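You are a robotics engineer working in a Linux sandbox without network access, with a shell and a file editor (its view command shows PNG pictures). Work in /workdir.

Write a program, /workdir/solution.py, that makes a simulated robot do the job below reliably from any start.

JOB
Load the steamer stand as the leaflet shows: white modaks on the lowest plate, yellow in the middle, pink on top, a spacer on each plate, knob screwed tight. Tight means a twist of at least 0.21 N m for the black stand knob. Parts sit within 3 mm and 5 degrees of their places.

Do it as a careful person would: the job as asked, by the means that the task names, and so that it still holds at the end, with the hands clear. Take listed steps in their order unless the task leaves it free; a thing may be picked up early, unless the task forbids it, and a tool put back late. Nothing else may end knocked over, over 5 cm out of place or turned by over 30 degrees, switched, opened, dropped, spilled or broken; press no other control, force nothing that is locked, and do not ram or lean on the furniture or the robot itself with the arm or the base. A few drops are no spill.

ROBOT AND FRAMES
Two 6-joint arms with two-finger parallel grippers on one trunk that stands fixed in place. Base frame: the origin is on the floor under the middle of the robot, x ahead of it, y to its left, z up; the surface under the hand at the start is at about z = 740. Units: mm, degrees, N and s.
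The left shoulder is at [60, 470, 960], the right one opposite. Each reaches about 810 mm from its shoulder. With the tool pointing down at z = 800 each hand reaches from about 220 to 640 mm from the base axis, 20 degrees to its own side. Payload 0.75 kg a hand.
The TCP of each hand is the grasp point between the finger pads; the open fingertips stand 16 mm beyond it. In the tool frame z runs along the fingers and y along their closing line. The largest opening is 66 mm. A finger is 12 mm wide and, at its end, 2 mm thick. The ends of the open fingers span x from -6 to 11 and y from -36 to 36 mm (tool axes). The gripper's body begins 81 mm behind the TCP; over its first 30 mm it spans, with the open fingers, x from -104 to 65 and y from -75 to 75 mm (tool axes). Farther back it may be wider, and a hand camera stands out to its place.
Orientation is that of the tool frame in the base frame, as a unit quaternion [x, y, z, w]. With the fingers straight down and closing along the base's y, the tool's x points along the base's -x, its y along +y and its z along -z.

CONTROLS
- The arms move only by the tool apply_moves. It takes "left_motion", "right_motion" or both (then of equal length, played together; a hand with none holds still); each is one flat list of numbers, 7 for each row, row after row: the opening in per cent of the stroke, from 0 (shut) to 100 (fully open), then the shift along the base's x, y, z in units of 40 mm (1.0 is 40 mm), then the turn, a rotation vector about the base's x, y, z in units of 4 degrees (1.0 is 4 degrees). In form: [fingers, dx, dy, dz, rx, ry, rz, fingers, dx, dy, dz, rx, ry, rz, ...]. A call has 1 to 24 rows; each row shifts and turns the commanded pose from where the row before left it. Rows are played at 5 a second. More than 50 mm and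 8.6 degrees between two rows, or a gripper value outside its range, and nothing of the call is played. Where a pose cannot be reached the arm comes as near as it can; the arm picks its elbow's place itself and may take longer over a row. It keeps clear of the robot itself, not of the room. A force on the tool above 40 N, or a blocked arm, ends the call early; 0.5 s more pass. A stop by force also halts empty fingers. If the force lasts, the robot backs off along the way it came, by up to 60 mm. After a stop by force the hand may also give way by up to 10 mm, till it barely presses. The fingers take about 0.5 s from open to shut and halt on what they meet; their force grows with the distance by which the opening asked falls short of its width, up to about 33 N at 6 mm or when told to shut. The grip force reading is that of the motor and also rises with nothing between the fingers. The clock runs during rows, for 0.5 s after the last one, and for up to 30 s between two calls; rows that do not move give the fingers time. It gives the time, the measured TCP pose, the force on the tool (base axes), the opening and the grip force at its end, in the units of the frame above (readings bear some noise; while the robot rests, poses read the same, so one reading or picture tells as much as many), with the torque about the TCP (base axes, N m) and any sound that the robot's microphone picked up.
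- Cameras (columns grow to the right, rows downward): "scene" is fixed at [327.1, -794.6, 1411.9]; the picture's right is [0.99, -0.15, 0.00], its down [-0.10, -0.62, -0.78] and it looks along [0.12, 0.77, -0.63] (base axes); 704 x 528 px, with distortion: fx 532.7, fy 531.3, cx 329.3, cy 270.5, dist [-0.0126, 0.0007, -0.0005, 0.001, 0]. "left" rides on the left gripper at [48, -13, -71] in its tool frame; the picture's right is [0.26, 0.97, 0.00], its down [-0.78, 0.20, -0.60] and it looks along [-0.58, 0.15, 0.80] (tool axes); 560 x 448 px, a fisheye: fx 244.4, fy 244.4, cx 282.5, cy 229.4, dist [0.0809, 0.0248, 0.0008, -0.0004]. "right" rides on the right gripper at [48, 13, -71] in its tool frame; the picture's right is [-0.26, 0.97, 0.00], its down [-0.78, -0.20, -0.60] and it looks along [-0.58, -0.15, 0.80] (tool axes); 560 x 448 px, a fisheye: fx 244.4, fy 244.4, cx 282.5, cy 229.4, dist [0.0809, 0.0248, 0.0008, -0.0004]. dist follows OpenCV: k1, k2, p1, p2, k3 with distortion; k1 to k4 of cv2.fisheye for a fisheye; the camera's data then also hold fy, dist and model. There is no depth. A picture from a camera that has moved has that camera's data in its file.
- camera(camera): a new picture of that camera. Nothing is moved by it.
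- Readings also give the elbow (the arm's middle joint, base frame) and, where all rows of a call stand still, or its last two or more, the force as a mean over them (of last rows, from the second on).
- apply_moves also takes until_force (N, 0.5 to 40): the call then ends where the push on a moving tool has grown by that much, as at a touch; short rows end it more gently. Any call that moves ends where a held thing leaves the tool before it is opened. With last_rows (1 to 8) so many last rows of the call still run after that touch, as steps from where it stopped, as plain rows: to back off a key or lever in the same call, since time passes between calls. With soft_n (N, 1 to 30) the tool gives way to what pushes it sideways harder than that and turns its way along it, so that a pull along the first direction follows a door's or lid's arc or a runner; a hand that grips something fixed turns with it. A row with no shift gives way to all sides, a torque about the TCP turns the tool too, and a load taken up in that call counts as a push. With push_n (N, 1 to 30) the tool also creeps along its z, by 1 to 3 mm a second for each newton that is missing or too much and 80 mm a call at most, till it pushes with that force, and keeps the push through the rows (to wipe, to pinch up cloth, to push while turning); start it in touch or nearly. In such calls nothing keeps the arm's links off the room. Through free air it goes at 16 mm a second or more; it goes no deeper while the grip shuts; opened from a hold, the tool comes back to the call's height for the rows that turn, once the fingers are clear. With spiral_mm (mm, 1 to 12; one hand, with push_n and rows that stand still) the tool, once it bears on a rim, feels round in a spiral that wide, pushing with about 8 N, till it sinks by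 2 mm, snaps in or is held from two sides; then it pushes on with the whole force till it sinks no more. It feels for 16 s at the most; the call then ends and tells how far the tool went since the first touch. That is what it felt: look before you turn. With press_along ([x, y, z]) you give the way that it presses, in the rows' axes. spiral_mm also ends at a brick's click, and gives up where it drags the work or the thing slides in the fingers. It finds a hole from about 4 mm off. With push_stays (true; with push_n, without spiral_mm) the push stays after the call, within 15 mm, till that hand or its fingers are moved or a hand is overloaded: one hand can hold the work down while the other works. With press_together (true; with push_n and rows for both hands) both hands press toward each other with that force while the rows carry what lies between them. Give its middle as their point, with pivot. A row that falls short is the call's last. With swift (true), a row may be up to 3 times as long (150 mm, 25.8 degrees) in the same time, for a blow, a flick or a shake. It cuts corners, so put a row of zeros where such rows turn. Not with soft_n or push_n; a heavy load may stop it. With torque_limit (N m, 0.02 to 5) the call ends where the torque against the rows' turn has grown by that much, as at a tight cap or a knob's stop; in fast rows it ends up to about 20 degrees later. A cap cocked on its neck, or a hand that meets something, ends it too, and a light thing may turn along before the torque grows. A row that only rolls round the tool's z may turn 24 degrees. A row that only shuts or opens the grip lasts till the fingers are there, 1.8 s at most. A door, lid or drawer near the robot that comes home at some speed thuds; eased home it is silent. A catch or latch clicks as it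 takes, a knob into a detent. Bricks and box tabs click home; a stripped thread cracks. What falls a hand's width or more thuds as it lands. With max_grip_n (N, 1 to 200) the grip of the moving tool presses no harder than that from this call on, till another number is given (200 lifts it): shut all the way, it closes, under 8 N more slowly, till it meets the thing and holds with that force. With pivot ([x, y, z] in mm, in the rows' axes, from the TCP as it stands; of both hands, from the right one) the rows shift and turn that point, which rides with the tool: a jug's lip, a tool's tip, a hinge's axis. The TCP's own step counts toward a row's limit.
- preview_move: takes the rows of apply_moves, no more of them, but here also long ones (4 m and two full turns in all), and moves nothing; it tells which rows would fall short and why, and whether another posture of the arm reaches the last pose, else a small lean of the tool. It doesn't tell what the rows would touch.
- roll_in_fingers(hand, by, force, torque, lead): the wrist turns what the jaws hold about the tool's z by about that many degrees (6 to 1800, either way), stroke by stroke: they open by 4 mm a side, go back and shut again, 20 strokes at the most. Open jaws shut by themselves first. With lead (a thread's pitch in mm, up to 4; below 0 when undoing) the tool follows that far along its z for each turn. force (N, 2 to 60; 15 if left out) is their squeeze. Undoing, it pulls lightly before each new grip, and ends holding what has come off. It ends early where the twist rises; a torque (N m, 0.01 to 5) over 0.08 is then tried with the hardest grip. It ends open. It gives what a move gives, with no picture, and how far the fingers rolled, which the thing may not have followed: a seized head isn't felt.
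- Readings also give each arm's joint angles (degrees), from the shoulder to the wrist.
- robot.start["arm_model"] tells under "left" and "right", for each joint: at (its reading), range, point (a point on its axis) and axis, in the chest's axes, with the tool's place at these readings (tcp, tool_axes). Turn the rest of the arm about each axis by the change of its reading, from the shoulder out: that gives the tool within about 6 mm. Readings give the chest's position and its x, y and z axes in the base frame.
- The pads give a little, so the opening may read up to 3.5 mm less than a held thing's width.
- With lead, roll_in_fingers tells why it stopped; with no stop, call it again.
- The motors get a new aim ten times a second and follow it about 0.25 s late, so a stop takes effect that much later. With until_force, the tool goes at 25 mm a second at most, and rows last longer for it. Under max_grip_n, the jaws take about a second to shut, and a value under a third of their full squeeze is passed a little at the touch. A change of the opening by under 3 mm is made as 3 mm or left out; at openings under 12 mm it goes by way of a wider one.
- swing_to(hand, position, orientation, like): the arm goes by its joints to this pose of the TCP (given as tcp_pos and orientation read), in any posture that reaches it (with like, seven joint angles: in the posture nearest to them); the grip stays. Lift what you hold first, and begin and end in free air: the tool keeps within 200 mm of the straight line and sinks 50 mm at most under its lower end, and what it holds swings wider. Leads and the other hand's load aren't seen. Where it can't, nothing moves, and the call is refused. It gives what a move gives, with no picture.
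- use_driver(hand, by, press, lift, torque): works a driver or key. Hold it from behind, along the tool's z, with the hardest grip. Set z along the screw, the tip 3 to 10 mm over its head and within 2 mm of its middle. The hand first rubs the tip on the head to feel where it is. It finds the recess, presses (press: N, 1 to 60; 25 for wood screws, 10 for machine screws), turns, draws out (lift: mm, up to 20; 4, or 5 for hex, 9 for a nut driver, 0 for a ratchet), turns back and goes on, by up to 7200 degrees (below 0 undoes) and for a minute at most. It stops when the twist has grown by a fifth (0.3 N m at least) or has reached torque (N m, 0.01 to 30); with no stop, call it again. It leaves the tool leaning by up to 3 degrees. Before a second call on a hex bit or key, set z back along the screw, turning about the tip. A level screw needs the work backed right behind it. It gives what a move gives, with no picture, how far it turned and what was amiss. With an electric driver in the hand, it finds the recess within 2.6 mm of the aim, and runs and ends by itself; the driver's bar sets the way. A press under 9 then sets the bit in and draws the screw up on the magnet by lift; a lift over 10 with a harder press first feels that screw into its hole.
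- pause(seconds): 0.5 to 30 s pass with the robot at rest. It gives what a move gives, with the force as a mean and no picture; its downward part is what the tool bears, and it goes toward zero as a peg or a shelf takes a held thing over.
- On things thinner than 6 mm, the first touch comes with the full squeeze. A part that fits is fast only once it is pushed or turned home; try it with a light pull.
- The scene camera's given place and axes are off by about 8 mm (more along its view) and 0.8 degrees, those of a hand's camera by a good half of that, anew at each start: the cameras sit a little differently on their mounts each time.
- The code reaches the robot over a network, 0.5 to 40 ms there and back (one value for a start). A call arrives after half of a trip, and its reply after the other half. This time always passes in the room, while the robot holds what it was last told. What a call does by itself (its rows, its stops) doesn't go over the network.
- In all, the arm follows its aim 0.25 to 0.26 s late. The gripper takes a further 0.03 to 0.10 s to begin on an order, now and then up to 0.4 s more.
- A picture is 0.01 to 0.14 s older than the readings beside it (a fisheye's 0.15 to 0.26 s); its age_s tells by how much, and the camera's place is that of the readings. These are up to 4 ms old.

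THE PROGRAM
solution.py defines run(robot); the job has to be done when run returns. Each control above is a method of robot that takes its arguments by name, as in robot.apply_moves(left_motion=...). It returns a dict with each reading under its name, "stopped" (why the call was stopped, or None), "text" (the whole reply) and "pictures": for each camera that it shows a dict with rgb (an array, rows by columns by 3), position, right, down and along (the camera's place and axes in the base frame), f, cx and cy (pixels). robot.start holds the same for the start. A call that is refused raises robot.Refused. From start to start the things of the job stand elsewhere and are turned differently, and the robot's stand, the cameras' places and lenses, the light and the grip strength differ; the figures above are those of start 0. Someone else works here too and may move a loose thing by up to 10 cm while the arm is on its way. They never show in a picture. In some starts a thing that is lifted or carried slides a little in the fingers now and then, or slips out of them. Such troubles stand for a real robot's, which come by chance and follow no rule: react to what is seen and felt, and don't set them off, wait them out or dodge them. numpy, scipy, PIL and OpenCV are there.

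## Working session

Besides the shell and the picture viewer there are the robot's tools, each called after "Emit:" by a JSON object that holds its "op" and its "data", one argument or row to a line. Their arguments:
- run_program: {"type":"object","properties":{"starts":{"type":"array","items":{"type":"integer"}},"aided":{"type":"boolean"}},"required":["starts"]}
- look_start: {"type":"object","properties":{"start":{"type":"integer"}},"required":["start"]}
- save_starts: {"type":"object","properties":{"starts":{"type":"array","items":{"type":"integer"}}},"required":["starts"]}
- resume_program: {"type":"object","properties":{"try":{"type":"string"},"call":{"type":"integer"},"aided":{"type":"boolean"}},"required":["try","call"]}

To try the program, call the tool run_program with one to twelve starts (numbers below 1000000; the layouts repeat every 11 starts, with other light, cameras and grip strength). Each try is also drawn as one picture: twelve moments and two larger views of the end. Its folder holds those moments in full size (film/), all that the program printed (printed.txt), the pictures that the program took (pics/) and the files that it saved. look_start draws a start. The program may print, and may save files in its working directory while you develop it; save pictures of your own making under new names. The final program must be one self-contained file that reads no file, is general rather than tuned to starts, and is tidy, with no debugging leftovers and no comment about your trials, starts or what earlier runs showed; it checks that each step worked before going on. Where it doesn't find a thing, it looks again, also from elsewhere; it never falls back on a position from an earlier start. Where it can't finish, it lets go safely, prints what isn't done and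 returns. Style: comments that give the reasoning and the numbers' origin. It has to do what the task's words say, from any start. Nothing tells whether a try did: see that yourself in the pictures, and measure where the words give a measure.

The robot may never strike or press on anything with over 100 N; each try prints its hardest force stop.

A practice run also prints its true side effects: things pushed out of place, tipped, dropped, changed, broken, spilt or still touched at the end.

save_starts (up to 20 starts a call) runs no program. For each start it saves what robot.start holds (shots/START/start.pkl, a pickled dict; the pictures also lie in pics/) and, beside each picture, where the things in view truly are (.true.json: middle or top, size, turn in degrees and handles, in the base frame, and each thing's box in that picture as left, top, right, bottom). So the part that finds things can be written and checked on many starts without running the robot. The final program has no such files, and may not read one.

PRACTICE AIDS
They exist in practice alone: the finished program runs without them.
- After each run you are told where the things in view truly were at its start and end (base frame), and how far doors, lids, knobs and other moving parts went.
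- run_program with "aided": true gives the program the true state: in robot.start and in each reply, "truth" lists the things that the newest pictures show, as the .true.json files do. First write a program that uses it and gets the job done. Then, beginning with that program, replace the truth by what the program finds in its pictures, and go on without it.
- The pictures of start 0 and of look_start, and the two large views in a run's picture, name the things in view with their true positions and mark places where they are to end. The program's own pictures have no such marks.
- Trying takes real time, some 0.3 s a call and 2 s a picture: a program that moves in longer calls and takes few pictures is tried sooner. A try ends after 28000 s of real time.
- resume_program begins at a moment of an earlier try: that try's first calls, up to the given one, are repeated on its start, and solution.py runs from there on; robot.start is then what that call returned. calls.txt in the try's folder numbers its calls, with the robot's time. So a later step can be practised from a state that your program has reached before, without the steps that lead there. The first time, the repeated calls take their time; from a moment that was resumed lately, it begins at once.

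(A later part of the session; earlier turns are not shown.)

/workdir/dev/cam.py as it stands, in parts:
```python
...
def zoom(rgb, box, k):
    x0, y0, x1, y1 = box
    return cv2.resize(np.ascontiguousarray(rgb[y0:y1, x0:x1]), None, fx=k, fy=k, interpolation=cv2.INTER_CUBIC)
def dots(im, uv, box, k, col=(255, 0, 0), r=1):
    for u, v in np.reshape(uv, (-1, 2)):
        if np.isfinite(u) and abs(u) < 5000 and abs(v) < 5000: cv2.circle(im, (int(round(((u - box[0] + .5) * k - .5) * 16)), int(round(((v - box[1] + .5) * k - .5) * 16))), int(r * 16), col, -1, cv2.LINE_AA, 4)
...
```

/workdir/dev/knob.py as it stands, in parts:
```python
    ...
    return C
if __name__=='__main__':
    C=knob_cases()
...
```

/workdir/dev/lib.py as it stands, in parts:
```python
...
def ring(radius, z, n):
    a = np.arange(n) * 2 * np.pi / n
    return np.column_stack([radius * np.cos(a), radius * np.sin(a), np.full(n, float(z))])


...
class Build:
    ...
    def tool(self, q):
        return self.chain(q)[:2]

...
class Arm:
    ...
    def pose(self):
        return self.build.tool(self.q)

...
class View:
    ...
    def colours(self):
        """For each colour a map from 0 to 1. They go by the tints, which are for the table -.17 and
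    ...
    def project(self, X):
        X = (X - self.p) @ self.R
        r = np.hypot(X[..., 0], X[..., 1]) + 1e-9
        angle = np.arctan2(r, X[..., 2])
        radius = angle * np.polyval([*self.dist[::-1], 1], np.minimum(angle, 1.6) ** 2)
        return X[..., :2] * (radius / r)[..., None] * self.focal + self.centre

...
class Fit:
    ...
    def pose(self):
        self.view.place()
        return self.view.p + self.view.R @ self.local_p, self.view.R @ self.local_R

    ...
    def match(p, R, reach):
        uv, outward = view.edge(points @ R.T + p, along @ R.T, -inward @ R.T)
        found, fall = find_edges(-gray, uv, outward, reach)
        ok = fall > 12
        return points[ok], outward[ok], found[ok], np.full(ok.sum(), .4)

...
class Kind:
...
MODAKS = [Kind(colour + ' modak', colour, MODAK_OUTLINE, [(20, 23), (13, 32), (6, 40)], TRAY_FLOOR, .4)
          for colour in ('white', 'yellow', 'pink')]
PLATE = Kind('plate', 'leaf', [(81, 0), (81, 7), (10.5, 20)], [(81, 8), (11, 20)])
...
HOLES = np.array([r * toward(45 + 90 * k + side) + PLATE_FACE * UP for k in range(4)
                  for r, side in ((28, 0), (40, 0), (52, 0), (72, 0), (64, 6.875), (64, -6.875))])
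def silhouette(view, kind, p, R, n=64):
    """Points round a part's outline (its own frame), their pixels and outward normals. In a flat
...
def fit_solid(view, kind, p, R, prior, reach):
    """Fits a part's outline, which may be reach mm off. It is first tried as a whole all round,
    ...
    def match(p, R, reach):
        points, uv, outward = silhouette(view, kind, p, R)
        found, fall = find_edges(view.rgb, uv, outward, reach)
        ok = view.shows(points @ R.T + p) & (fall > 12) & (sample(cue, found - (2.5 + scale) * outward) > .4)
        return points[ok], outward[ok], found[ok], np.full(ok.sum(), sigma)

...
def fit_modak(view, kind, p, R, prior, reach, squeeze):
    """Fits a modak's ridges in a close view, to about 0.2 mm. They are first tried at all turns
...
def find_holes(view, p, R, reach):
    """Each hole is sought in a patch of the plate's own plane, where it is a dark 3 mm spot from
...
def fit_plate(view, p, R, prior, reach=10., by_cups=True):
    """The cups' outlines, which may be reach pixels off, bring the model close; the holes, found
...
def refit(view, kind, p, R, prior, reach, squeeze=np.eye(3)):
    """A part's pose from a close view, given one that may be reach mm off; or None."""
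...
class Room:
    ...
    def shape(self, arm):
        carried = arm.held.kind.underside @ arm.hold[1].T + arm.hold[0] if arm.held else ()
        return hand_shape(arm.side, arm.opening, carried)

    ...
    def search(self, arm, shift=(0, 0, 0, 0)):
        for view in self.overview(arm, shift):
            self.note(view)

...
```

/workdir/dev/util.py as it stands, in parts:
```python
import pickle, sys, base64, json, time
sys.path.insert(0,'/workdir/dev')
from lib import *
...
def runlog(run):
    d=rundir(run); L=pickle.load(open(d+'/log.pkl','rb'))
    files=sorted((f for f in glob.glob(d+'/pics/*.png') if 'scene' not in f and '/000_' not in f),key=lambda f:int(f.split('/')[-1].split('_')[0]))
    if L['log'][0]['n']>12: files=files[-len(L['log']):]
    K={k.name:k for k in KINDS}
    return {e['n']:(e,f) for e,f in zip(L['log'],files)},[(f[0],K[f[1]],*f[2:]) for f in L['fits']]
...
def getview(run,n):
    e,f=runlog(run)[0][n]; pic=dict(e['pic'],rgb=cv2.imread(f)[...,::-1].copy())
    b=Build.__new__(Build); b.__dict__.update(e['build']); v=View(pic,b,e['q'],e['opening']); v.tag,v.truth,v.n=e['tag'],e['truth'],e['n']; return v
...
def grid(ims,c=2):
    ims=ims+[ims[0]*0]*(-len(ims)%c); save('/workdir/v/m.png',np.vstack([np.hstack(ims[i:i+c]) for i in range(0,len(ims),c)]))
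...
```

```bash
cd /workdir; awk -F'[][ ]' '$2>=140' runs/031_start39/trace.txt | grep -v "settle\|search\|recover\|fill " | cut -c1-200 | head -70; grep -E "sight<take white|hold.*white" runs/031_start39/trace.txt | cut -c1-200
```

```text
[141 330s]    shut 21.0 32.8 q [ -60.   48.   93.   52.   79. -140.]
[145 343s] enter left  h-85 t52
[150 351s]    sink 9.0 [ 1.2 -1.  -4.7] F [-0.8, -0.8, -1.0]
[151 355s]    sink 9.0 0.6 [-1.  -1.9 -6.2] F [1.5, -2.9, 0.1]
[152 360s]    sink 14.0 0.6 [ -0.1  -0.9 -13. ] F [0.8, -4.0, -1.7]
[163 380s] CHECKPOINT 3 MB 339 cpu 22
[163 380s] carry_modak white modak [ 691.5 -279.3  745. ] h-12 t40 h138 t40 
[163 380s] take right white modak [ 691.5 -279.3  745. ] h-12 t40
[170 395s]    shut 33.5 8.9 q [ 24.  59.  59. -39.  34.  61.]
[175 407s]    see_plate<carry_modak plate [317.8 -20.1 770.6] lean 0.1 d [ 1.7 -0.1  0.5  0.1 -0.4 -0.2] holes 15 
[177 410s]    see_plate<carry_modak plate [318.1 -20.  770.4] lean 0.0 d [ 0.3  0.1 -0.2  0.   0.1  0.1] holes 12 
[183 419s]    see_plate<carry_modak plate [318.1 -20.1 770.7] lean 0.2 d [-0.1 -0.1  0.2  0.1  0.  -0. ] holes 11 
[183 419s]  -> placed [-0.3  0.7 -0. ] True 
[183 419s] carry_modak white modak [ 477.8 -287.8  745. ] h42 t0 h78 t0 
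[183 419s] take right white modak [ 477.8 -287.8  745. ] h42 t0
[191 436s]    shut 32.2 3.0 q [ 24.  37.  93.   2.  49. -21.]
[196 446s]    see_plate<carry_modak plate [317.3 -20.2 770.9] lean 0.3 d [-0.8 -0.1  0.2  0.1  0.1  0. ] holes 17 
[198 449s]    see_plate<carry_modak plate [317.  -20.3 771. ] lean 0.3 d [-0.3 -0.1  0.2 -0.   0.  -0. ] holes 13 
[203 457s]    see_plate<carry_modak plate [317.5 -19.9 770.7] lean 0.3 d [ 0.6  0.4 -0.4 -0.   0.  -0. ] holes 18 
[203 457s]  -> placed [-0.1 -0.4  0.1] True 
[203 457s] carry_modak white modak [ 694.7 -350.8  745. ] h-12 t40 h90 t40 
[203 457s] take right white modak [ 694.7 -350.8  745. ] h-12 t40
[210 473s]    sight<take white modak NO FIT [ 699.1 -348.9  744.6] 
[210 473s] TROUBLE the white modak is not where it was
[225 503s] carry_modak white modak [ 697.7 -349.1  745. ] h-12 t40 h90 t40 
[225 503s] take right white modak [ 697.7 -349.1  745. ] h-12 t40
[234 519s]    sight<take white modak NO FIT [ 698.7 -349.   744.4] 
[234 519s] TROUBLE the white modak is not where it was
[249 548s] carry_modak white modak [ 697.3 -348.8  745. ] h-12 t40 h120 t40 
[249 548s] take right white modak [ 697.3 -348.8  745. ] h-12 t40
[255 560s]    sight<take white modak NO FIT [ 699.  -349.1  744.4] 
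[255 560s] TROUBLE the white modak is not where it was
[270 590s] carry_modak white modak [ 696.3 -350.   745. ] h-12 t40 h90 t40 
[270 590s] take right white modak [ 696.3 -350.   745. ] h-12 t40
[277 603s]    sight<take white modak NO FIT [ 698.7 -349.   744.7] 
[277 603s] TROUBLE the white modak is not where it was
[292 633s] carry_modak white modak [ 697.  -349.4  745. ] h0 t30 h156 t30 
[292 633s] take right white modak [ 697.  -349.4  745. ] h0 t30
[300 649s]    shut 33.2 5.7 q [13. 56. 60. -9. 34. 17.]
[302 652s]    check_hold<take white modak NO FIT [ 698.6 -349.   788.4] 
[302 652s] TROUBLE the white modak is not in the fingers as it should be
[304 653s]    shut 30.5 5.8 q [13. 52. 60. -7. 38. 15.]
[308 663s]    sink 6.0 [-1.8 -0.3 -4.8] F [-7.1, -2.0, 0.2]
[323 693s] carry_modak white modak [ 696.5 -349.6  745. ] h-6 t30 h156 t30 
[323 693s] take right white modak [ 696.5 -349.6  745. ] h-6 t30
[330 708s]    shut 32.5 4.0 q [ 14.  57.  59. -14.  37.  28.]
[332 710s]    check_hold<take white modak NO FIT [ 698.3 -348.3  791.1] 
[332 710s] TROUBLE the white modak is not in the fingers as it should be
[334 712s]    shut 32.5 2.3 q [ 14.  52.  58. -12.  42.  25.]
[338 722s]    sink 6.4 [-2.6 -0.5 -5.3] F [-7.1, -2.7, 0.3]
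[353 751s] carry_modak white modak [ 693.6 -350.7  745. ] h-12 t40 h114 t40 
[353 751s] take right white modak [ 693.6 -350.7  745. ] h-12 t40
[362 767s]    sight<take white modak NO FIT [ 695.1 -350.9  744.4] 
[362 767s] TROUBLE the white modak is not where it was
[377 797s] carry_modak white modak [ 692.8 -351.   745. ] h-12 t40 h108 t40 
[377 797s] take right white modak [ 692.8 -351.   745. ] h-12 t40
[383 808s]    sight<take white modak NO FIT [ 695.1 -351.2  744.2] 
[383 808s] TROUBLE the white modak is not where it was
[398 838s] carry_modak white modak [ 692.6 -350.7  745. ] h-6 t30 h156 t30 
[398 838s] take right white modak [ 692.6 -350.7  745. ] h-6 t30
[406 854s]    shut 34.0 2.7 q [ 14.  56.  61. -15.  35.  28.]
[408 856s]    check_hold<take white modak NO FIT [ 695.  -350.6  789.3] 
[408 856s] TROUBLE the white modak is not in the fingers as it should be
[410 858s]    shut 31.2 4.7 q [ 14.  52.  61. -13.  40.  26.]
[414 868s]    sink 6.7 [-2.7 -1.  -5.6] F [-2.1, -0.5, 0.6]
[429 897s] carry_modak white modak [ 692.2 -351.4  745. ] h-12 t40 h90 t40 
[429 897s] take right white modak [ 692.2 -351.4  745. ] h-12 t40
[436 910s]    sight<take white modak NO FIT [ 693.8 -351.   744.6] 
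[436 910s] TROUBLE the white modak is not where it was
<run_path>.Trouble: the white modak is not where it was
[166 387s]    sight<take white modak [ 695.5 -276.9  744.9] lean 0.2 d [ 4.   2.4 -0.1 -0.1 -0.2 24.5] seen 1.00 share 0.72 fill 0.96 
[169 392s]    sight<take white modak [ 696.3 -277.1  744.8] lean 0.4 d [ 0.8 -0.2 -0.1 -0.2 -0.   0. ] seen 1.00 share 0.69 fill 0.80 
[172 397s]    check_hold<take white modak [ 696.2 -278.2  789.7] lean 1.3 d [-0.1 -0.3 -0.2  0.7  1.4 -0.4] seen 0.77 share 0.69 fill 0.62 hold [11.3 -0.3 21.1] 
[175 407s]    check_hold<carry_modak white modak [362.3  -6.3 820.8] lean 2.2 d [ 0.1 -0.3  0.3  1.4  1.4  0.3] seen 0.81 share 0.61 fill 0.91 hold [11.3 -0.1 20.7] 
[177 410s]    check_hold<carry_modak white modak [367.6  -6.8 781.1] lean 0.3 d [ 0.3 -0.4 -0.1 -0.2 -0.1 -0.3] seen 0.78 share 0.64 fill 0.93 hold [11.7 -0.1 20.4] 
[187 428s]    sight<take white modak [ 479.6 -287.9  744.8] lean 0.4 d [ 1.8 -0.1 -0.2  0.1 -0.4 18.8] seen 1.00 share 0.75 fill 0.98 
[190 433s]    sight<take white modak [ 479.7 -287.8  745. ] lean 0.4 d [ 0.1  0.1  0.1 -0.1 -0.   0.2] seen 1.00 share 0.73 fill 0.98 
[193 439s]    check_hold<take white modak [ 479.8 -288.2  792.7] lean 0.2 d [-0.8 -0.2  0.5 -0.1  0.4 29.4] seen 0.81 share 0.71 fill 0.87 hold [ 3.4  0.4 22.9] 
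[196 446s]    check_hold<carry_modak white modak [304.8  30.1 823.8] lean 0.4 d [ 0.4  0.2 -0.8 -0.7  0.  -0.4] seen 0.81 share 0.73 fill 0.85 hold [ 3.2  0.  23.7] 
[198 449s]    check_hold<carry_modak white modak [302.4  27.  784.1] lean 0.3 d [-0.  -0.1  0.1 -0.1  0.   0. ] seen 0.81 share 0.72 fill 0.86 hold [ 3.3  0.  23.7] 
[207 467s]    sight<take white modak [ 699.1 -348.9  744.6] lean 0.4 d [ 4.4  1.9 -0.4 -0.3 -0.3 28.6] seen 1.00 share 0.70 fill 0.96 
[210 473s]    sight<take white modak NO FIT [ 699.1 -348.9  744.6] 
[228 510s]    sight<take white modak [ 698.7 -349.   744.4] lean 0.2 d [ 1.   0.2 -0.6 -0.2 -0.  28.6] seen 1.00 share 0.72 fill 0.95 
[234 519s]    sight<take white modak NO FIT [ 698.7 -349.   744.4] 
[252 555s]    sight<take white modak [ 699.  -349.1  744.4] lean 0.6 d [ 1.7 -0.3 -0.6 -0.5 -0.4 28.7] seen 1.00 share 0.71 fill 0.94 
[255 560s]    sight<take white modak NO FIT [ 699.  -349.1  744.4] 
[273 597s]    sight<take white modak [ 698.7 -349.   744.7] lean 0.4 d [ 2.3  1.1 -0.3 -0.4 -0.3 28.5] seen 1.00 share 0.71 fill 0.95 
[277 603s]    sight<take white modak NO FIT [ 698.7 -349.   744.7] 
[295 640s]    sight<take white modak [ 699.  -349.6  744.7] lean 0.3 d [ 2.  -0.2 -0.3 -0.3 -0.1 28.7] seen 1.00 share 0.70 fill 0.98 
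[299 646s]    sight<take white modak [ 698.2 -349.6  744.2] lean 0.5 d [-0.8  0.1 -0.5 -0.2  0.3 -0.2] seen 1.00 share 0.75 fill 0.74 
[302 652s]    check_hold<take white modak NO FIT [ 698.6 -349.   788.4] 
[326 699s]    sight<take white modak [ 698.1 -349.4  744.9] lean 0.4 d [ 1.7  0.2 -0.1 -0.3 -0.3 29.3] seen 1.00 share 0.68 fill 0.98 
[329 705s]    sight<take white modak [ 697.5 -349.8  744.7] lean 0.5 d [-0.6 -0.4 -0.2 -0.3  0.2  0. ] seen 1.00 share 0.66 fill 0.72 
[332 710s]    check_hold<take white modak NO FIT [ 698.3 -348.3  791.1] 
[356 758s]    sight<take white modak [ 695.1 -350.9  744.4] lean 0.2 d [ 1.5 -0.2 -0.6 -0.1 -0.1 27.9] seen 1.00 share 0.71 fill 0.95 
[362 767s]    sight<take white modak NO FIT [ 695.1 -350.9  744.4] 
[380 804s]    sight<take white modak [ 695.1 -351.2  744.2] lean 0.3 d [ 2.3 -0.2 -0.8 -0.2 -0.2 28. ] seen 1.00 share 0.77 fill 0.96 
[383 808s]    sight<take white modak NO FIT [ 695.1 -351.2  744.2] 
[401 845s]    sight<take white modak [ 694.8 -352.1  744.4] lean 0.4 d [ 2.2 -1.4 -0.6 -0.4  0.  27.8] seen 1.00 share 0.75 fill 0.97 
[405 851s]    sight<take white modak [ 695.6 -351.   744.8] lean 0.2 d [0.8 1.1 0.4 0.2 0.  0.2] seen 1.00 share 0.74 fill 0.71 
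[408 856s]    check_hold<take white modak NO FIT [ 695.  -350.6  789.3] 
[432 904s]    sight<take white modak [ 693.8 -351.   744.6] lean 0.3 d [ 1.6  0.4 -0.4 -0.2 -0.2 26.6] seen 1.00 share 0.66 fill 0.94 
[436 910s]    sight<take white modak NO FIT [ 693.8 -351.   744.6] 
```

```bash
cd /workdir; cat > dev/show.py <<'EOF'
import sys; sys.path.insert(0,'/workdir/dev')
from util import *
def show(cases, w=100):
    ims=[]
    for run,n in cases:
        L,F=runlog(run)
        for f in [f for f in F if f[0]==n and (f[1] is not PLATE or not any(g[0]==n and g[1] is not PLATE for g in F))][:1]:
            v=getview(run,n); kind=f[1]
            if kind is PLATE: fit=refit(v,*f[1:6])
            elif kind in MODAKS:
                R=v.build.tool(v.q)[1]; fit=fit_modak(v,*f[1:6],R@np.diag([1,min(v.opening/37,1) if 'hold' in f[6] else 1,1])@R.T)
            else: fit=fit_solid(v,*f[1:6])
            p,R=fit.pose() if fit else f[2:4]
            print(run,n,f[6],kind.name,p-f[2],fit and (fit.holes if kind is PLATE else np.array([fit.seen,fit.share,fit.fill])),'balance',v.build.balance)
            c=v.project(p+kind.middle); W=280 if kind is PLATE else w; H=int(W*.8); c=np.clip(c,[W,H],[560-W,448-H]); box=(int(c[0])-W,int(c[1])-H,int(c[0])+W,int(c[1])+H); k=200/W
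            im=zoom(v.rgb.clip(0,255).astype(np.uint8),box,k)
            X=np.vstack([HOLES]) if kind is PLATE else silhouette(v,kind,p,R)[0]
            dots(im,v.project(X@R.T+p),box,k,(255,0,0),1); ims.append(im)
            ims.append(zoom(np.repeat(v.colours[kind.colour][...,None]*255,3,2).astype(np.uint8),box,k))
    grid([cv2.resize(i,(400,320)) for i in ims],4)
if __name__=='__main__':
    cases=[]; 
    for a in sys.argv[1:]:
        if '_' in a: run=a
        else: cases.append((run,int(a)))
    show(cases)
EOF
python3 dev/show.py 031_start39 210 302 169 193
```

```text
031_start39 210 sight<take white modak [-0.19 -0.41  0.12] [1.   0.65 0.53] balance [1.1 1.  0.9]
031_start39 302 check_hold<take white modak [ 0.75 -0.3   0.5 ] [0.78 0.7  0.48] balance [1.1 1.  0.9]
031_start39 169 sight<take white modak [ 0.82 -0.16 -0.07] [1.   0.69 0.8 ] balance [1.1 1.  0.9]
031_start39 193 check_hold<take white modak [-0.79 -0.22  0.52] [0.81 0.71 0.87] balance [1.1 1.  0.9]
```

View /workdir/v/m.png

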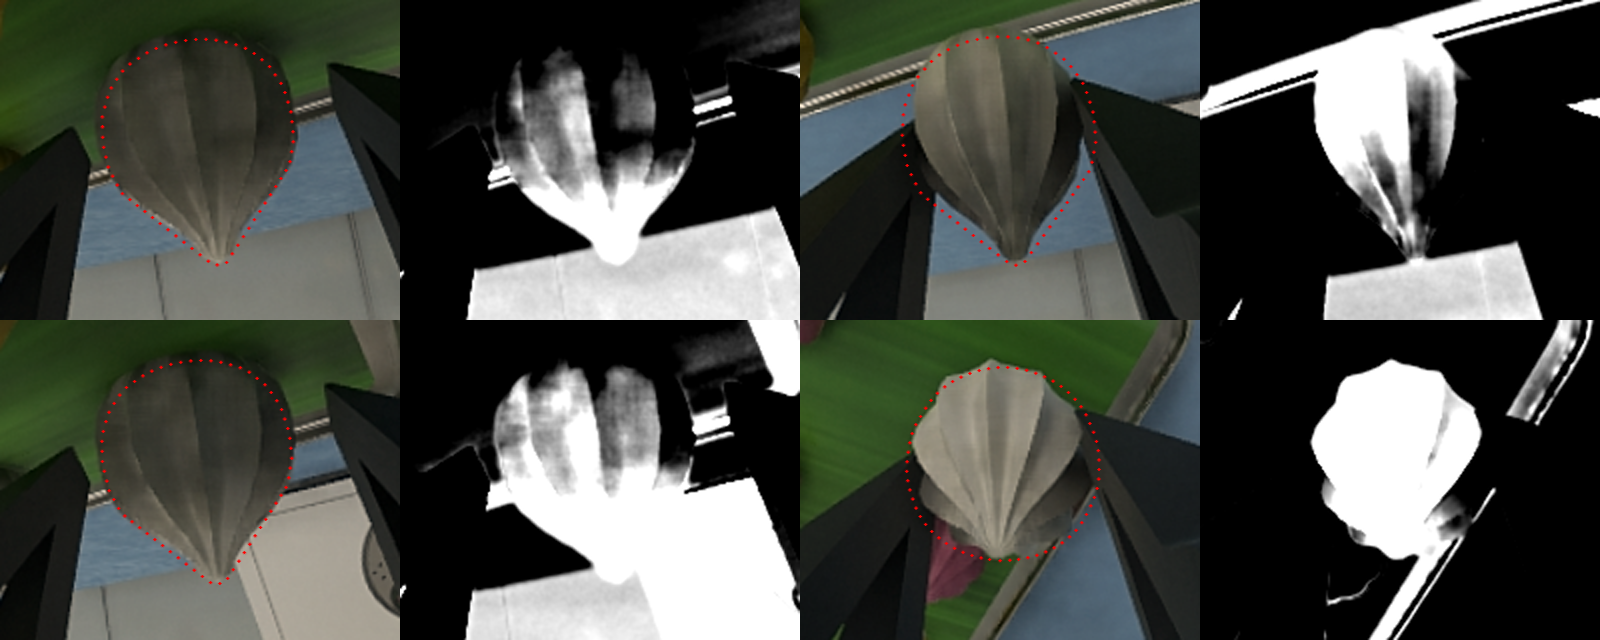

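```bash
cd /workdir; grep -B6 -A3 "TROUBLE" runs/031_start40/trace.txt | grep -v "settle\|search\|recover\|fill " | cut -c1-190 | head -42; echo; awk -F'[][ ]' '$2>=85 && $2<=260' runs/031_start42/trace.txt | grep -v "settle\|search\|recover\|rod \|thread" | cut -c1-170 | head -50
```

```text
[289 630s]    shut 21.1 19.7 q [   5.   44.  102. -106.   32.  138.]
[291 632s]    check_hold<take spacer NO FIT [610.4 420.1 785.5] 
[291 632s] TROUBLE the spacer is not in the fingers as it should be
[293 634s]    shut 20.8 19.5 q [  5.  37. 103. -96.  31. 127.]
[297 645s]    sink 16.4 [ 1.1 -0.3 -1.1] F [0.9, 0.6, 8.2]
--
[489 1017s] take left spacer [342.6 480.  740. ] h95 t44
[500 1037s]    shut 20.2 19.9 q [ -24.   31.  126.   46.   59. -153.]
[502 1040s]    check_hold<take spacer NO FIT [342.6 480.1 788.7] 
[502 1040s] TROUBLE the spacer is not in the fingers as it should be
[504 1042s]    shut 20.2 20.0 q [ -24.   22.  127.   43.   64. -147.]
[508 1052s]    sink 10.9 [-2.7  1.8 -6.8] F [2.0, -0.5, 8.0]
[511 1056s]    sight<set_down spacer NO FIT [342.1 484.5 742.8] 
[511 1056s] TROUBLE the spacer is not where it was
[527 1087s] thread spacer 
--
[580 1192s]    see_plate<carry_modak plate [307.3 -22.2 874. ] lean 0.6 d [ 0.2 -0.6  0.  -0.1 -0.  -0. ] holes 14 
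[580 1192s]  -> placed [ 0.  -0.3  0.1] True 
[580 1192s] carry_modak pink modak [ 436.4 -148.6  745. ] h42 t10 h-162 t10 
[580 1192s] take right pink modak [ 436.4 -148.6  745. ] h42 t10
[584 1202s]    sight<take pink modak NO FIT [ 436.4 -148.6  745. ] 
[584 1202s] TROUBLE the pink modak is not where it was

[87 227s] take left plate [466.2 123.3 740. ] h-81 t52
[90 233s]    sight<take plate [466.6 123.4 739.6] lean 0.1 d [ 0.4  0.1 -0.4 -0.1  0.   0.1] holes 18 
[93 238s]    sight<take plate NO FIT [466.6 123.4 739.6] 
[93 238s] TROUBLE the plate is not where it was
[108 269s] bring_stand
[115 281s] take left plate [466.1 124.  740. ] h-81 t52
[118 287s]    sight<take plate [467.  123.2 740.2] lean 0.2 d [ 0.9 -0.8  0.2 -0.2 -0.1  0.1] holes 19 
[121 292s]    sight<take plate [466.9 124.3 740.1] lean 0.2 d [-0.1  1.1 -0.1  0.4  0.   0.6] holes 5 
[122 294s]    shut 20.6 24.0 q [-24.  45.  99. -95.  44. 125.]
[124 297s]    check_hold<take plate [465.5 128.4 785.8] lean 0.6 d [-0.1  2.2  0.7  0.2 -0.4  1.5] holes 6 hold [19.1  0.2 13.1] 
[125 302s] enter left  h-120 t52
[126 302s]    check_hold<enter plate NO FIT [314.1 -19.  963.7] 
[126 302s] TROUBLE the plate is not in the fingers as it should be
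[128 304s]    shut 20.6 24.0 q [-44.  29.  76. -60.  72.  85.]
[132 316s]    sink 7.3 [ 0.3 -0.3 -0.7] F [0.4, -0.6, 0.7]
[135 319s]    sight<set_down plate [466.6 118.8 739.9] lean 0.2 d [ 0.4 -3.6 -5.8  0.2 -0.4 -1.7] holes 18 
[147 345s] bring_stand
[154 358s] take left plate [465.2 119.2 740. ] h-81 t52
[157 364s]    sight<take plate [466.5 118.7 740.1] lean 0.2 d [ 1.4 -0.5  0.1 -0.2 -0.1  0.1] holes 19 
[160 369s]    sight<take plate NO FIT [466.5 118.7 740.1] 
[160 369s] TROUBLE the plate is not where it was
[175 399s] bring_stand
[182 411s] take left plate [465.1 119.  740. ] h-81 t52
[185 417s]    sight<take plate [466.6 119.3 740. ] lean 0.1 d [ 1.5  0.3 -0.  -0.1 -0.1  0.2] holes 19 
[188 422s]    sight<take plate NO FIT [466.6 119.3 740. ] 
[188 422s] TROUBLE the plate is not where it was
[203 453s] bring_stand
[210 465s] take left plate [465.3 118.8 740. ] h-81 t52
[213 471s]    sight<take plate [466.3 118.9 739.8] lean 0.1 d [ 1.   0.1 -0.2 -0.1 -0.1  0.1] holes 19 
[217 478s]    sight<take plate [463.4 120.9 738.5] lean 0.8 d [-2.8  2.  -1.3  0.9 -0.1  3.5] holes 5 
[219 480s]    sight<take plate NO FIT [463.4 120.9 738.5] 
[219 480s] TROUBLE the plate is not where it was
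[234 510s] bring_stand
[241 522s] take left plate [465.3 119.  740. ] h9 t52
[245 532s]    sight<take plate [464.7 118.  740. ] lean 0.2 d [-0.7 -1.   0.  -0.2 -0.  -0. ] holes 19 
[249 539s]    sight<take plate [464.6 117.2 740. ] lean 0.3 d [-0.1 -0.8  0.  -0.1  0.1 -0.5] holes 6 
[250 541s]    shut 21.4 24.4 q [ -54.   47.   94.   76.   50. -136.]
[252 544s]    check_hold<take plate [463.9 120.2 784.3] lean 0.5 d [ 0.3 -0.1  0.   0.2 -0.1  0.4] holes 5 hold [16.2 -0.2 16.2] 
[254 555s] enter left  h-120 t52
[255 555s]    check_hold<enter plate [309.8 -19.3 963.6] lean 0.2 d [ 0.4  0.5  0.  -0.  -0.1  0.2] holes 6 hold [16.5 -0.1 15.7] 
```

```bash
cd /workdir; python3 dev/show.py 031_start40 291 502 511 584 031_start42 93 126 160 252
```

```text
031_start40 291 check_hold<take spacer [-0.16  0.39 -0.03] [0.97 0.21 0.55] balance [1.05 1.   0.94]
031_start40 502 check_hold<take spacer [0. 0. 0.] None balance [1.05 1.   0.94]
031_start40 511 sight<set_down spacer [-0.54  0.79  0.6 ] [1.   0.25 0.85] balance [1.05 1.   0.94]
031_start40 584 sight<take pink modak [ 7.9   8.33 -0.39] [1.   0.56 0.  ] balance [1.05 1.   0.92]
031_start42 93 sight<take plate [0. 0. 0.] None balance [1.07 1.   0.95]
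031_start42 126 check_hold<enter plate [0. 0. 0.] None balance [1.07 1.   0.95]
031_start42 160 sight<take plate [0. 0. 0.] None balance [1.07 1.   0.95]
031_start42 252 check_hold<take plate [ 0.3  -0.13  0.01] 5 balance [1.07 1.   0.95]
```

View /workdir/v/m.png

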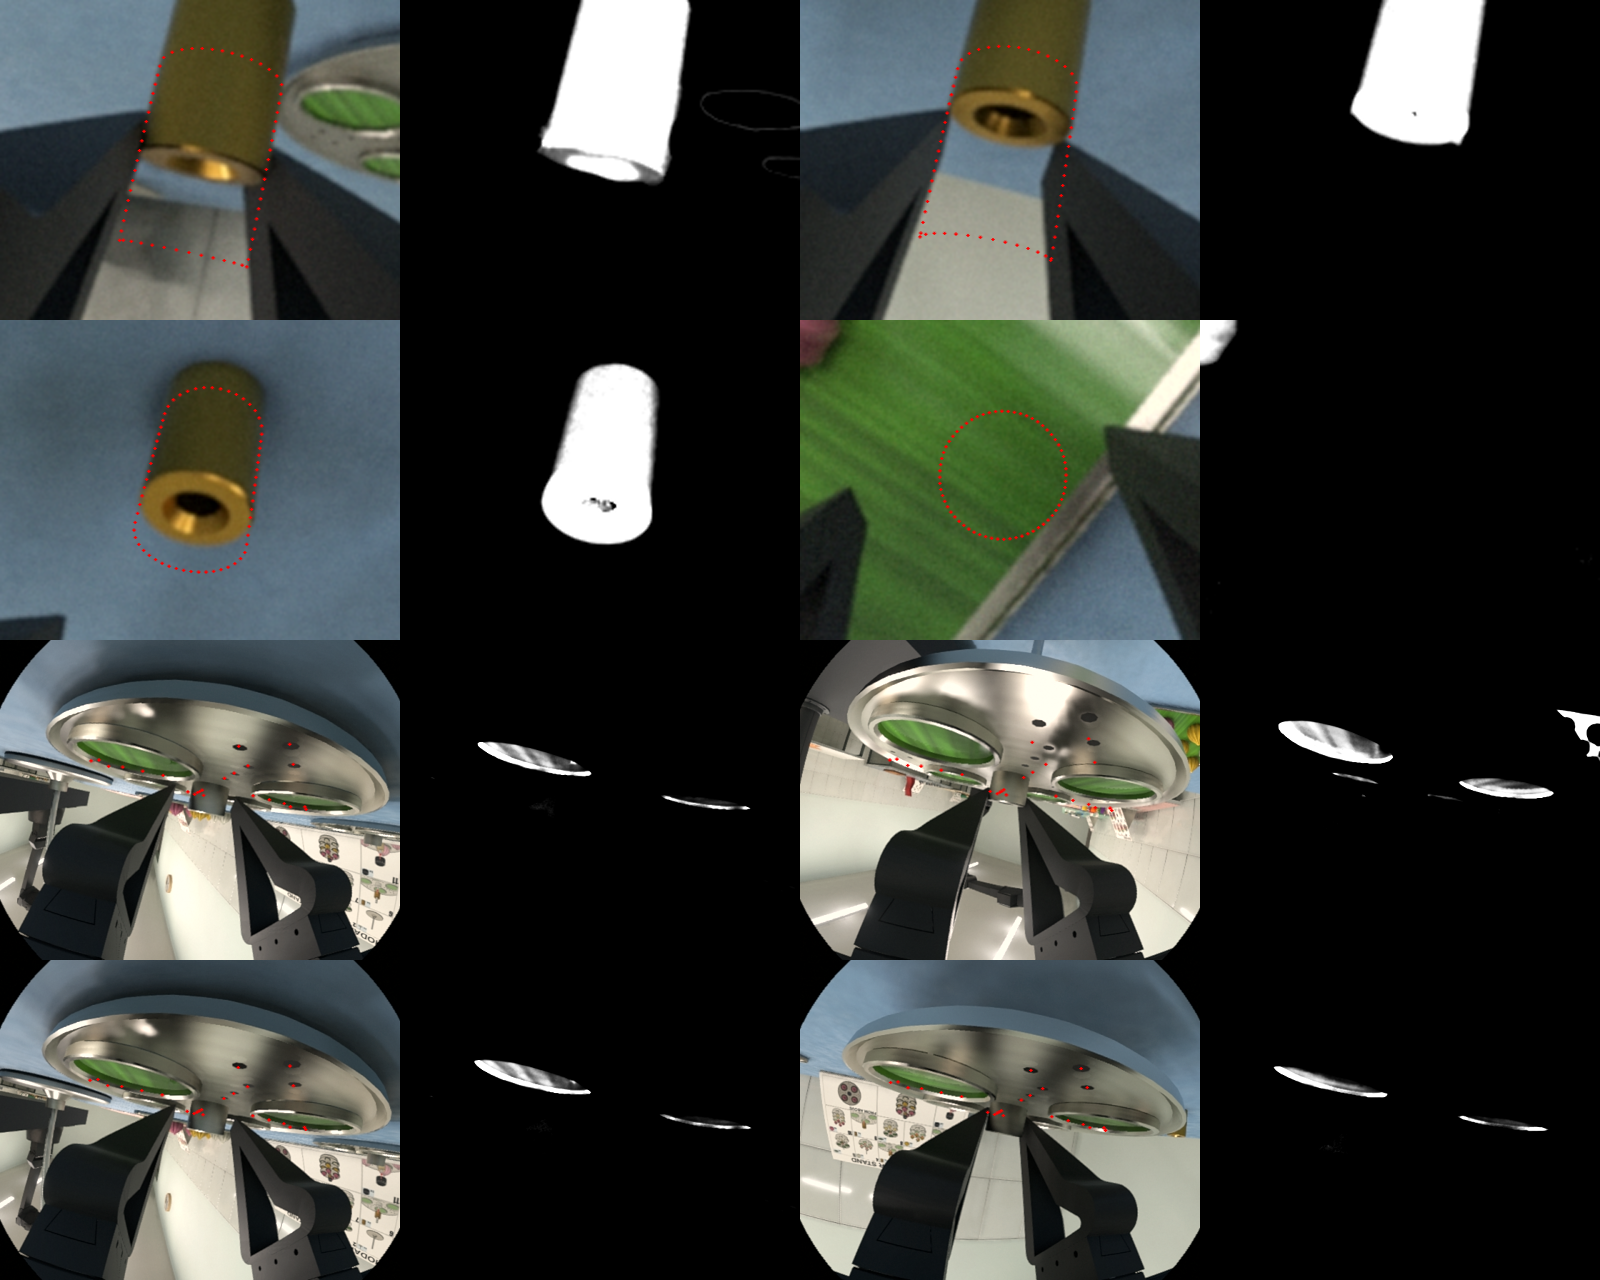

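```bash
cd /workdir; cat > /tmp/a.py <<'EOF'
import sys; sys.path.insert(0,'/workdir/dev')
from util import *
ims=[]
for run,n in (('031_start42',93),('031_start42',217),('031_start42',126),('031_start42',252)):
    L,F=runlog(run); f=[f for f in F if f[0]==n][0]; v=getview(run,n); p,R=f[2:4]
    print(n,'cam',(v.p-p)@R, [ (h[:2].round(),(s-v.project(R@h+p)).round(1),round(g,2)) for h,s,g in find_holes(v,p,R,5)])
    print([ (fit and fit.holes) for fit in (fit_plate(v,p,R,f[4],*way) for way in ((5,False),(12,False),(16,True)))])
    box=(40,20,560,270); k=1.5
    im=zoom(v.rgb.clip(0,255).astype(np.uint8),box,k)
    dots(im,v.project(HOLES@R.T+p),box,k,(255,0,0),1.3)
    for r,z,c in ((81,7,(0,255,255)),(81,0,(255,255,0))): dots(im,v.project(ring(r,z,90)@R.T+p),box,k,c,1)
    ims.append(im)
grid(ims,2)
EOF
python3 /tmp/a.py
```

```text
93 cam [-84.05  56.7   20.31] [(array([-20.,  20.]), array([0.8, 1.3]), np.float64(0.27)), (array([-28.,  28.]), array([0.8, 1.5]), np.float64(0.3)), (array([-50.,  40.]), array([1.8, 2.1]), np.float64(0.47)), (array([-40.,  50.]), array([1.2, 2.1]), np.float64(0.4))]
[np.int64(3), np.int64(3), np.int64(1)]
217 cam [-84.09  56.65  20.91] [(array([-20.,  20.]), array([0. , 0.8]), np.float64(0.27)), (array([-28.,  28.]), array([-0.2,  0.8]), np.float64(0.3)), (array([-50.,  40.]), array([-0.3,  1. ]), np.float64(0.47)), (array([-40.,  50.]), array([-0.4,  0.7]), np.float64(0.4)), (array([-51., -51.]), array([1. , 0.8]), np.float64(0.22)), (array([ 28., -28.]), array([ 2.4, -0.2]), np.float64(0.33)), (array([ 50., -40.]), array([-3.6, -1. ]), np.float64(0.39))]
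[np.int64(4), np.int64(4), np.int64(1)]
126 cam [-79.26  57.36  18.82] [(array([37., 37.]), array([ 1.6, -0.4]), np.float64(0.37)), (array([-28.,  28.]), array([-5.1, -1.2]), np.float64(0.36)), (array([-51.,  51.]), array([7.4, 6. ]), np.float64(0.62)), (array([-40.,  50.]), array([9.9, 2.3]), np.float64(0.45)), (array([ 20., -20.]), array([-0.5, -0.9]), np.float64(0.41))]
[None, np.int64(3), np.int64(3)]
252 cam [-57.69 -83.72  18.45] [(array([20., 20.]), array([-0.8, -0.5]), np.float64(0.28)), (array([40., 50.]), array([-2.9, -0.6]), np.float64(0.46)), (array([-20., -20.]), array([-0.8,  0. ]), np.float64(0.27)), (array([-28., -28.]), array([-1.9, -0.4]), np.float64(0.3)), (array([-37., -37.]), array([-2.9, -1. ]), np.float64(0.35)), (array([-51., -51.]), array([-5.7, -2.5]), np.float64(0.53)), (array([-40., -50.]), array([-3.9, -1.5]), np.float64(0.47)), (array([-50., -40.]), array([-3.2, -1.4]), np.float64(0.39))]
[np.int64(5), np.int64(2), np.int64(2)]
```

View /workdir/v/m.png

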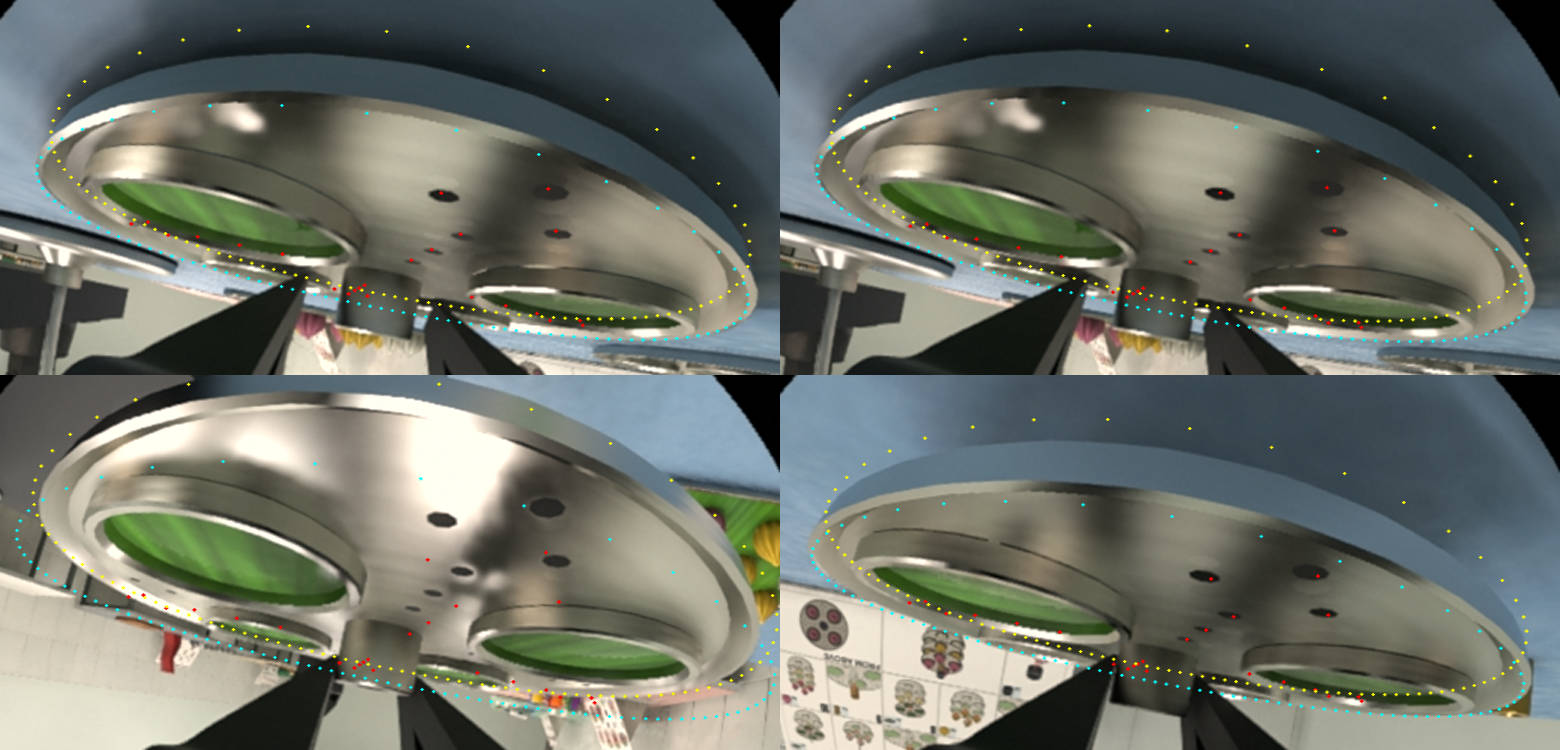

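```bash
cd /workdir; cat > /tmp/a.py <<'EOF'
import re,glob,collections,numpy as np
D=collections.defaultdict(list); N=collections.Counter()
for d in sorted(glob.glob('/workdir/runs/02[7-9]_*')+glob.glob('/workdir/runs/03*')):
    prev=''
    for l in open(d+'/trace.txt'):
        m=re.match(r'\[\d+ \d+s\]\s+(\w+)<(\w+) (plate|spacer|knob|stand|\w+ modak) (.*)',l)
        if m:
            tag=m[1]
            if tag=='sight' and m[2]=='take': tag='sight_hover' if ' take ' in prev else 'sight_close'
            key=(m[3],tag)
            if 'NO FIT' in l: N[key]+=1
            elif m[3]=='plate': D[key].append([float(re.search(r'holes (\d+)',l)[1])])
            else: D[key].append([float(x) for x in re.search(r'seen (\S+) share (\S+) fill (\S+)',l).groups()])
        prev=l
np.set_printoptions(precision=2,suppress=True,linewidth=200)
for k in sorted(D):
    A=np.array(D[k]); print(f'{k[0]:13s}{k[1]:12s} n {len(A):4d} nofit {N[k]:2d}',*[np.percentile(A[:,i],[0,2,10,50]) for i in range(A.shape[1])])
EOF
python3 /tmp/a.py
```

```text
knob         check_hold   n   78 nofit  0 [0.86 0.88 0.88 0.91] [0.44 0.51 0.59 0.71] [0.97 0.97 0.98 1.  ]
knob         knob_height  n   56 nofit  0 [1. 1. 1. 1.] [0.47 0.48 0.56 0.73] [0.99 0.99 1.   1.  ]
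knob         see_seated   n   25 nofit  4 [1. 1. 1. 1.] [0.59 0.6  0.62 0.8 ] [0.91 0.91 0.94 0.99]
knob         sight_close  n   35 nofit  0 [1. 1. 1. 1.] [0.45 0.47 0.5  0.73] [0.93 0.93 0.96 0.99]
knob         sight_hover  n   27 nofit  0 [1. 1. 1. 1.] [0.48 0.52 0.62 0.84] [0.85 0.86 0.94 1.  ]
pink modak   check_hold   n  321 nofit  0 [0.72 0.73 0.77 0.78] [0.44 0.48 0.53 0.63] [0.8  0.82 0.84 0.88]
pink modak   see_modak    n  107 nofit  0 [1. 1. 1. 1.] [0.51 0.54 0.58 0.65] [0.96 0.96 0.97 0.97]
pink modak   sight_close  n  112 nofit  0 [1. 1. 1. 1.] [0.52 0.54 0.59 0.69] [0.91 0.92 0.93 0.94]
pink modak   sight_hover  n  107 nofit  1 [1. 1. 1. 1.] [0.52 0.54 0.6  0.68] [0.93 0.93 0.93 0.95]
plate        check_hold   n  325 nofit  3 [ 5.    6.48  9.   13.  ]
plate        see_plate    n 1104 nofit 31 [ 5.  7. 10. 14.]
plate        see_seated   n   81 nofit  0 [15. 16. 17. 22.]
plate        sight        n   27 nofit  0 [14.   15.04 17.   19.  ]
plate        sight_close  n  102 nofit  4 [ 5.    5.02  9.   12.  ]
plate        sight_hover  n  105 nofit  1 [13.   13.08 15.   17.  ]
spacer       check_hold   n  326 nofit  2 [0.72 0.75 0.8  0.89] [0.3  0.42 0.58 0.75] [0.96 1.   1.   1.  ]
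spacer       see_seated   n   81 nofit  0 [1. 1. 1. 1.] [0.5  0.56 0.58 0.69] [0.89 0.9  0.93 0.95]
spacer       sight        n    2 nofit  1 [1. 1. 1. 1.] [0.31 0.31 0.32 0.35] [0.78 0.78 0.8  0.87]
spacer       sight_close  n   99 nofit  0 [1. 1. 1. 1.] [0.31 0.37 0.64 0.78] [1. 1. 1. 1.]
spacer       sight_hover  n   85 nofit  7 [1. 1. 1. 1.] [0.31 0.35 0.41 0.69] [0.88 0.93 0.96 0.99]
stand        sight        n   40 nofit  1 [0.63 0.64 0.64 0.75] [0.67 0.69 0.73 0.85] [0.97 0.98 0.99 1.  ]
white modak  check_hold   n  357 nofit  3 [0.7  0.73 0.77 0.8 ] [0.41 0.46 0.54 0.64] [0.6  0.65 0.71 0.85]
white modak  see_modak    n  119 nofit  0 [1. 1. 1. 1.] [0.48 0.53 0.58 0.66] [0.93 0.94 0.97 1.  ]
white modak  sight        n    3 nofit  0 [1. 1. 1. 1.] [0.69 0.69 0.7  0.73] [0.98 0.98 0.98 0.99]
white modak  sight_close  n  129 nofit  8 [1. 1. 1. 1.] [0.39 0.43 0.58 0.7 ] [0.63 0.71 0.78 0.97]
white modak  sight_hover  n  130 nofit  4 [1. 1. 1. 1.] [0.52 0.55 0.61 0.7 ] [0.94 0.95 0.97 0.99]
yellow modak check_hold   n  366 nofit  0 [0.7  0.73 0.77 0.8 ] [0.42 0.47 0.52 0.64] [0.62 0.76 0.82 0.96]
yellow modak see_modak    n  122 nofit  0 [1. 1. 1. 1.] [0.44 0.49 0.54 0.64] [0.78 0.87 0.9  0.99]
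yellow modak sight_close  n  129 nofit  0 [1. 1. 1. 1.] [0.5  0.52 0.57 0.67] [0.84 0.89 0.92 0.96]
yellow modak sight_hover  n  122 nofit  2 [1. 1. 1. 1.] [0.52 0.53 0.59 0.69] [0.85 0.96 0.97 0.99]
```

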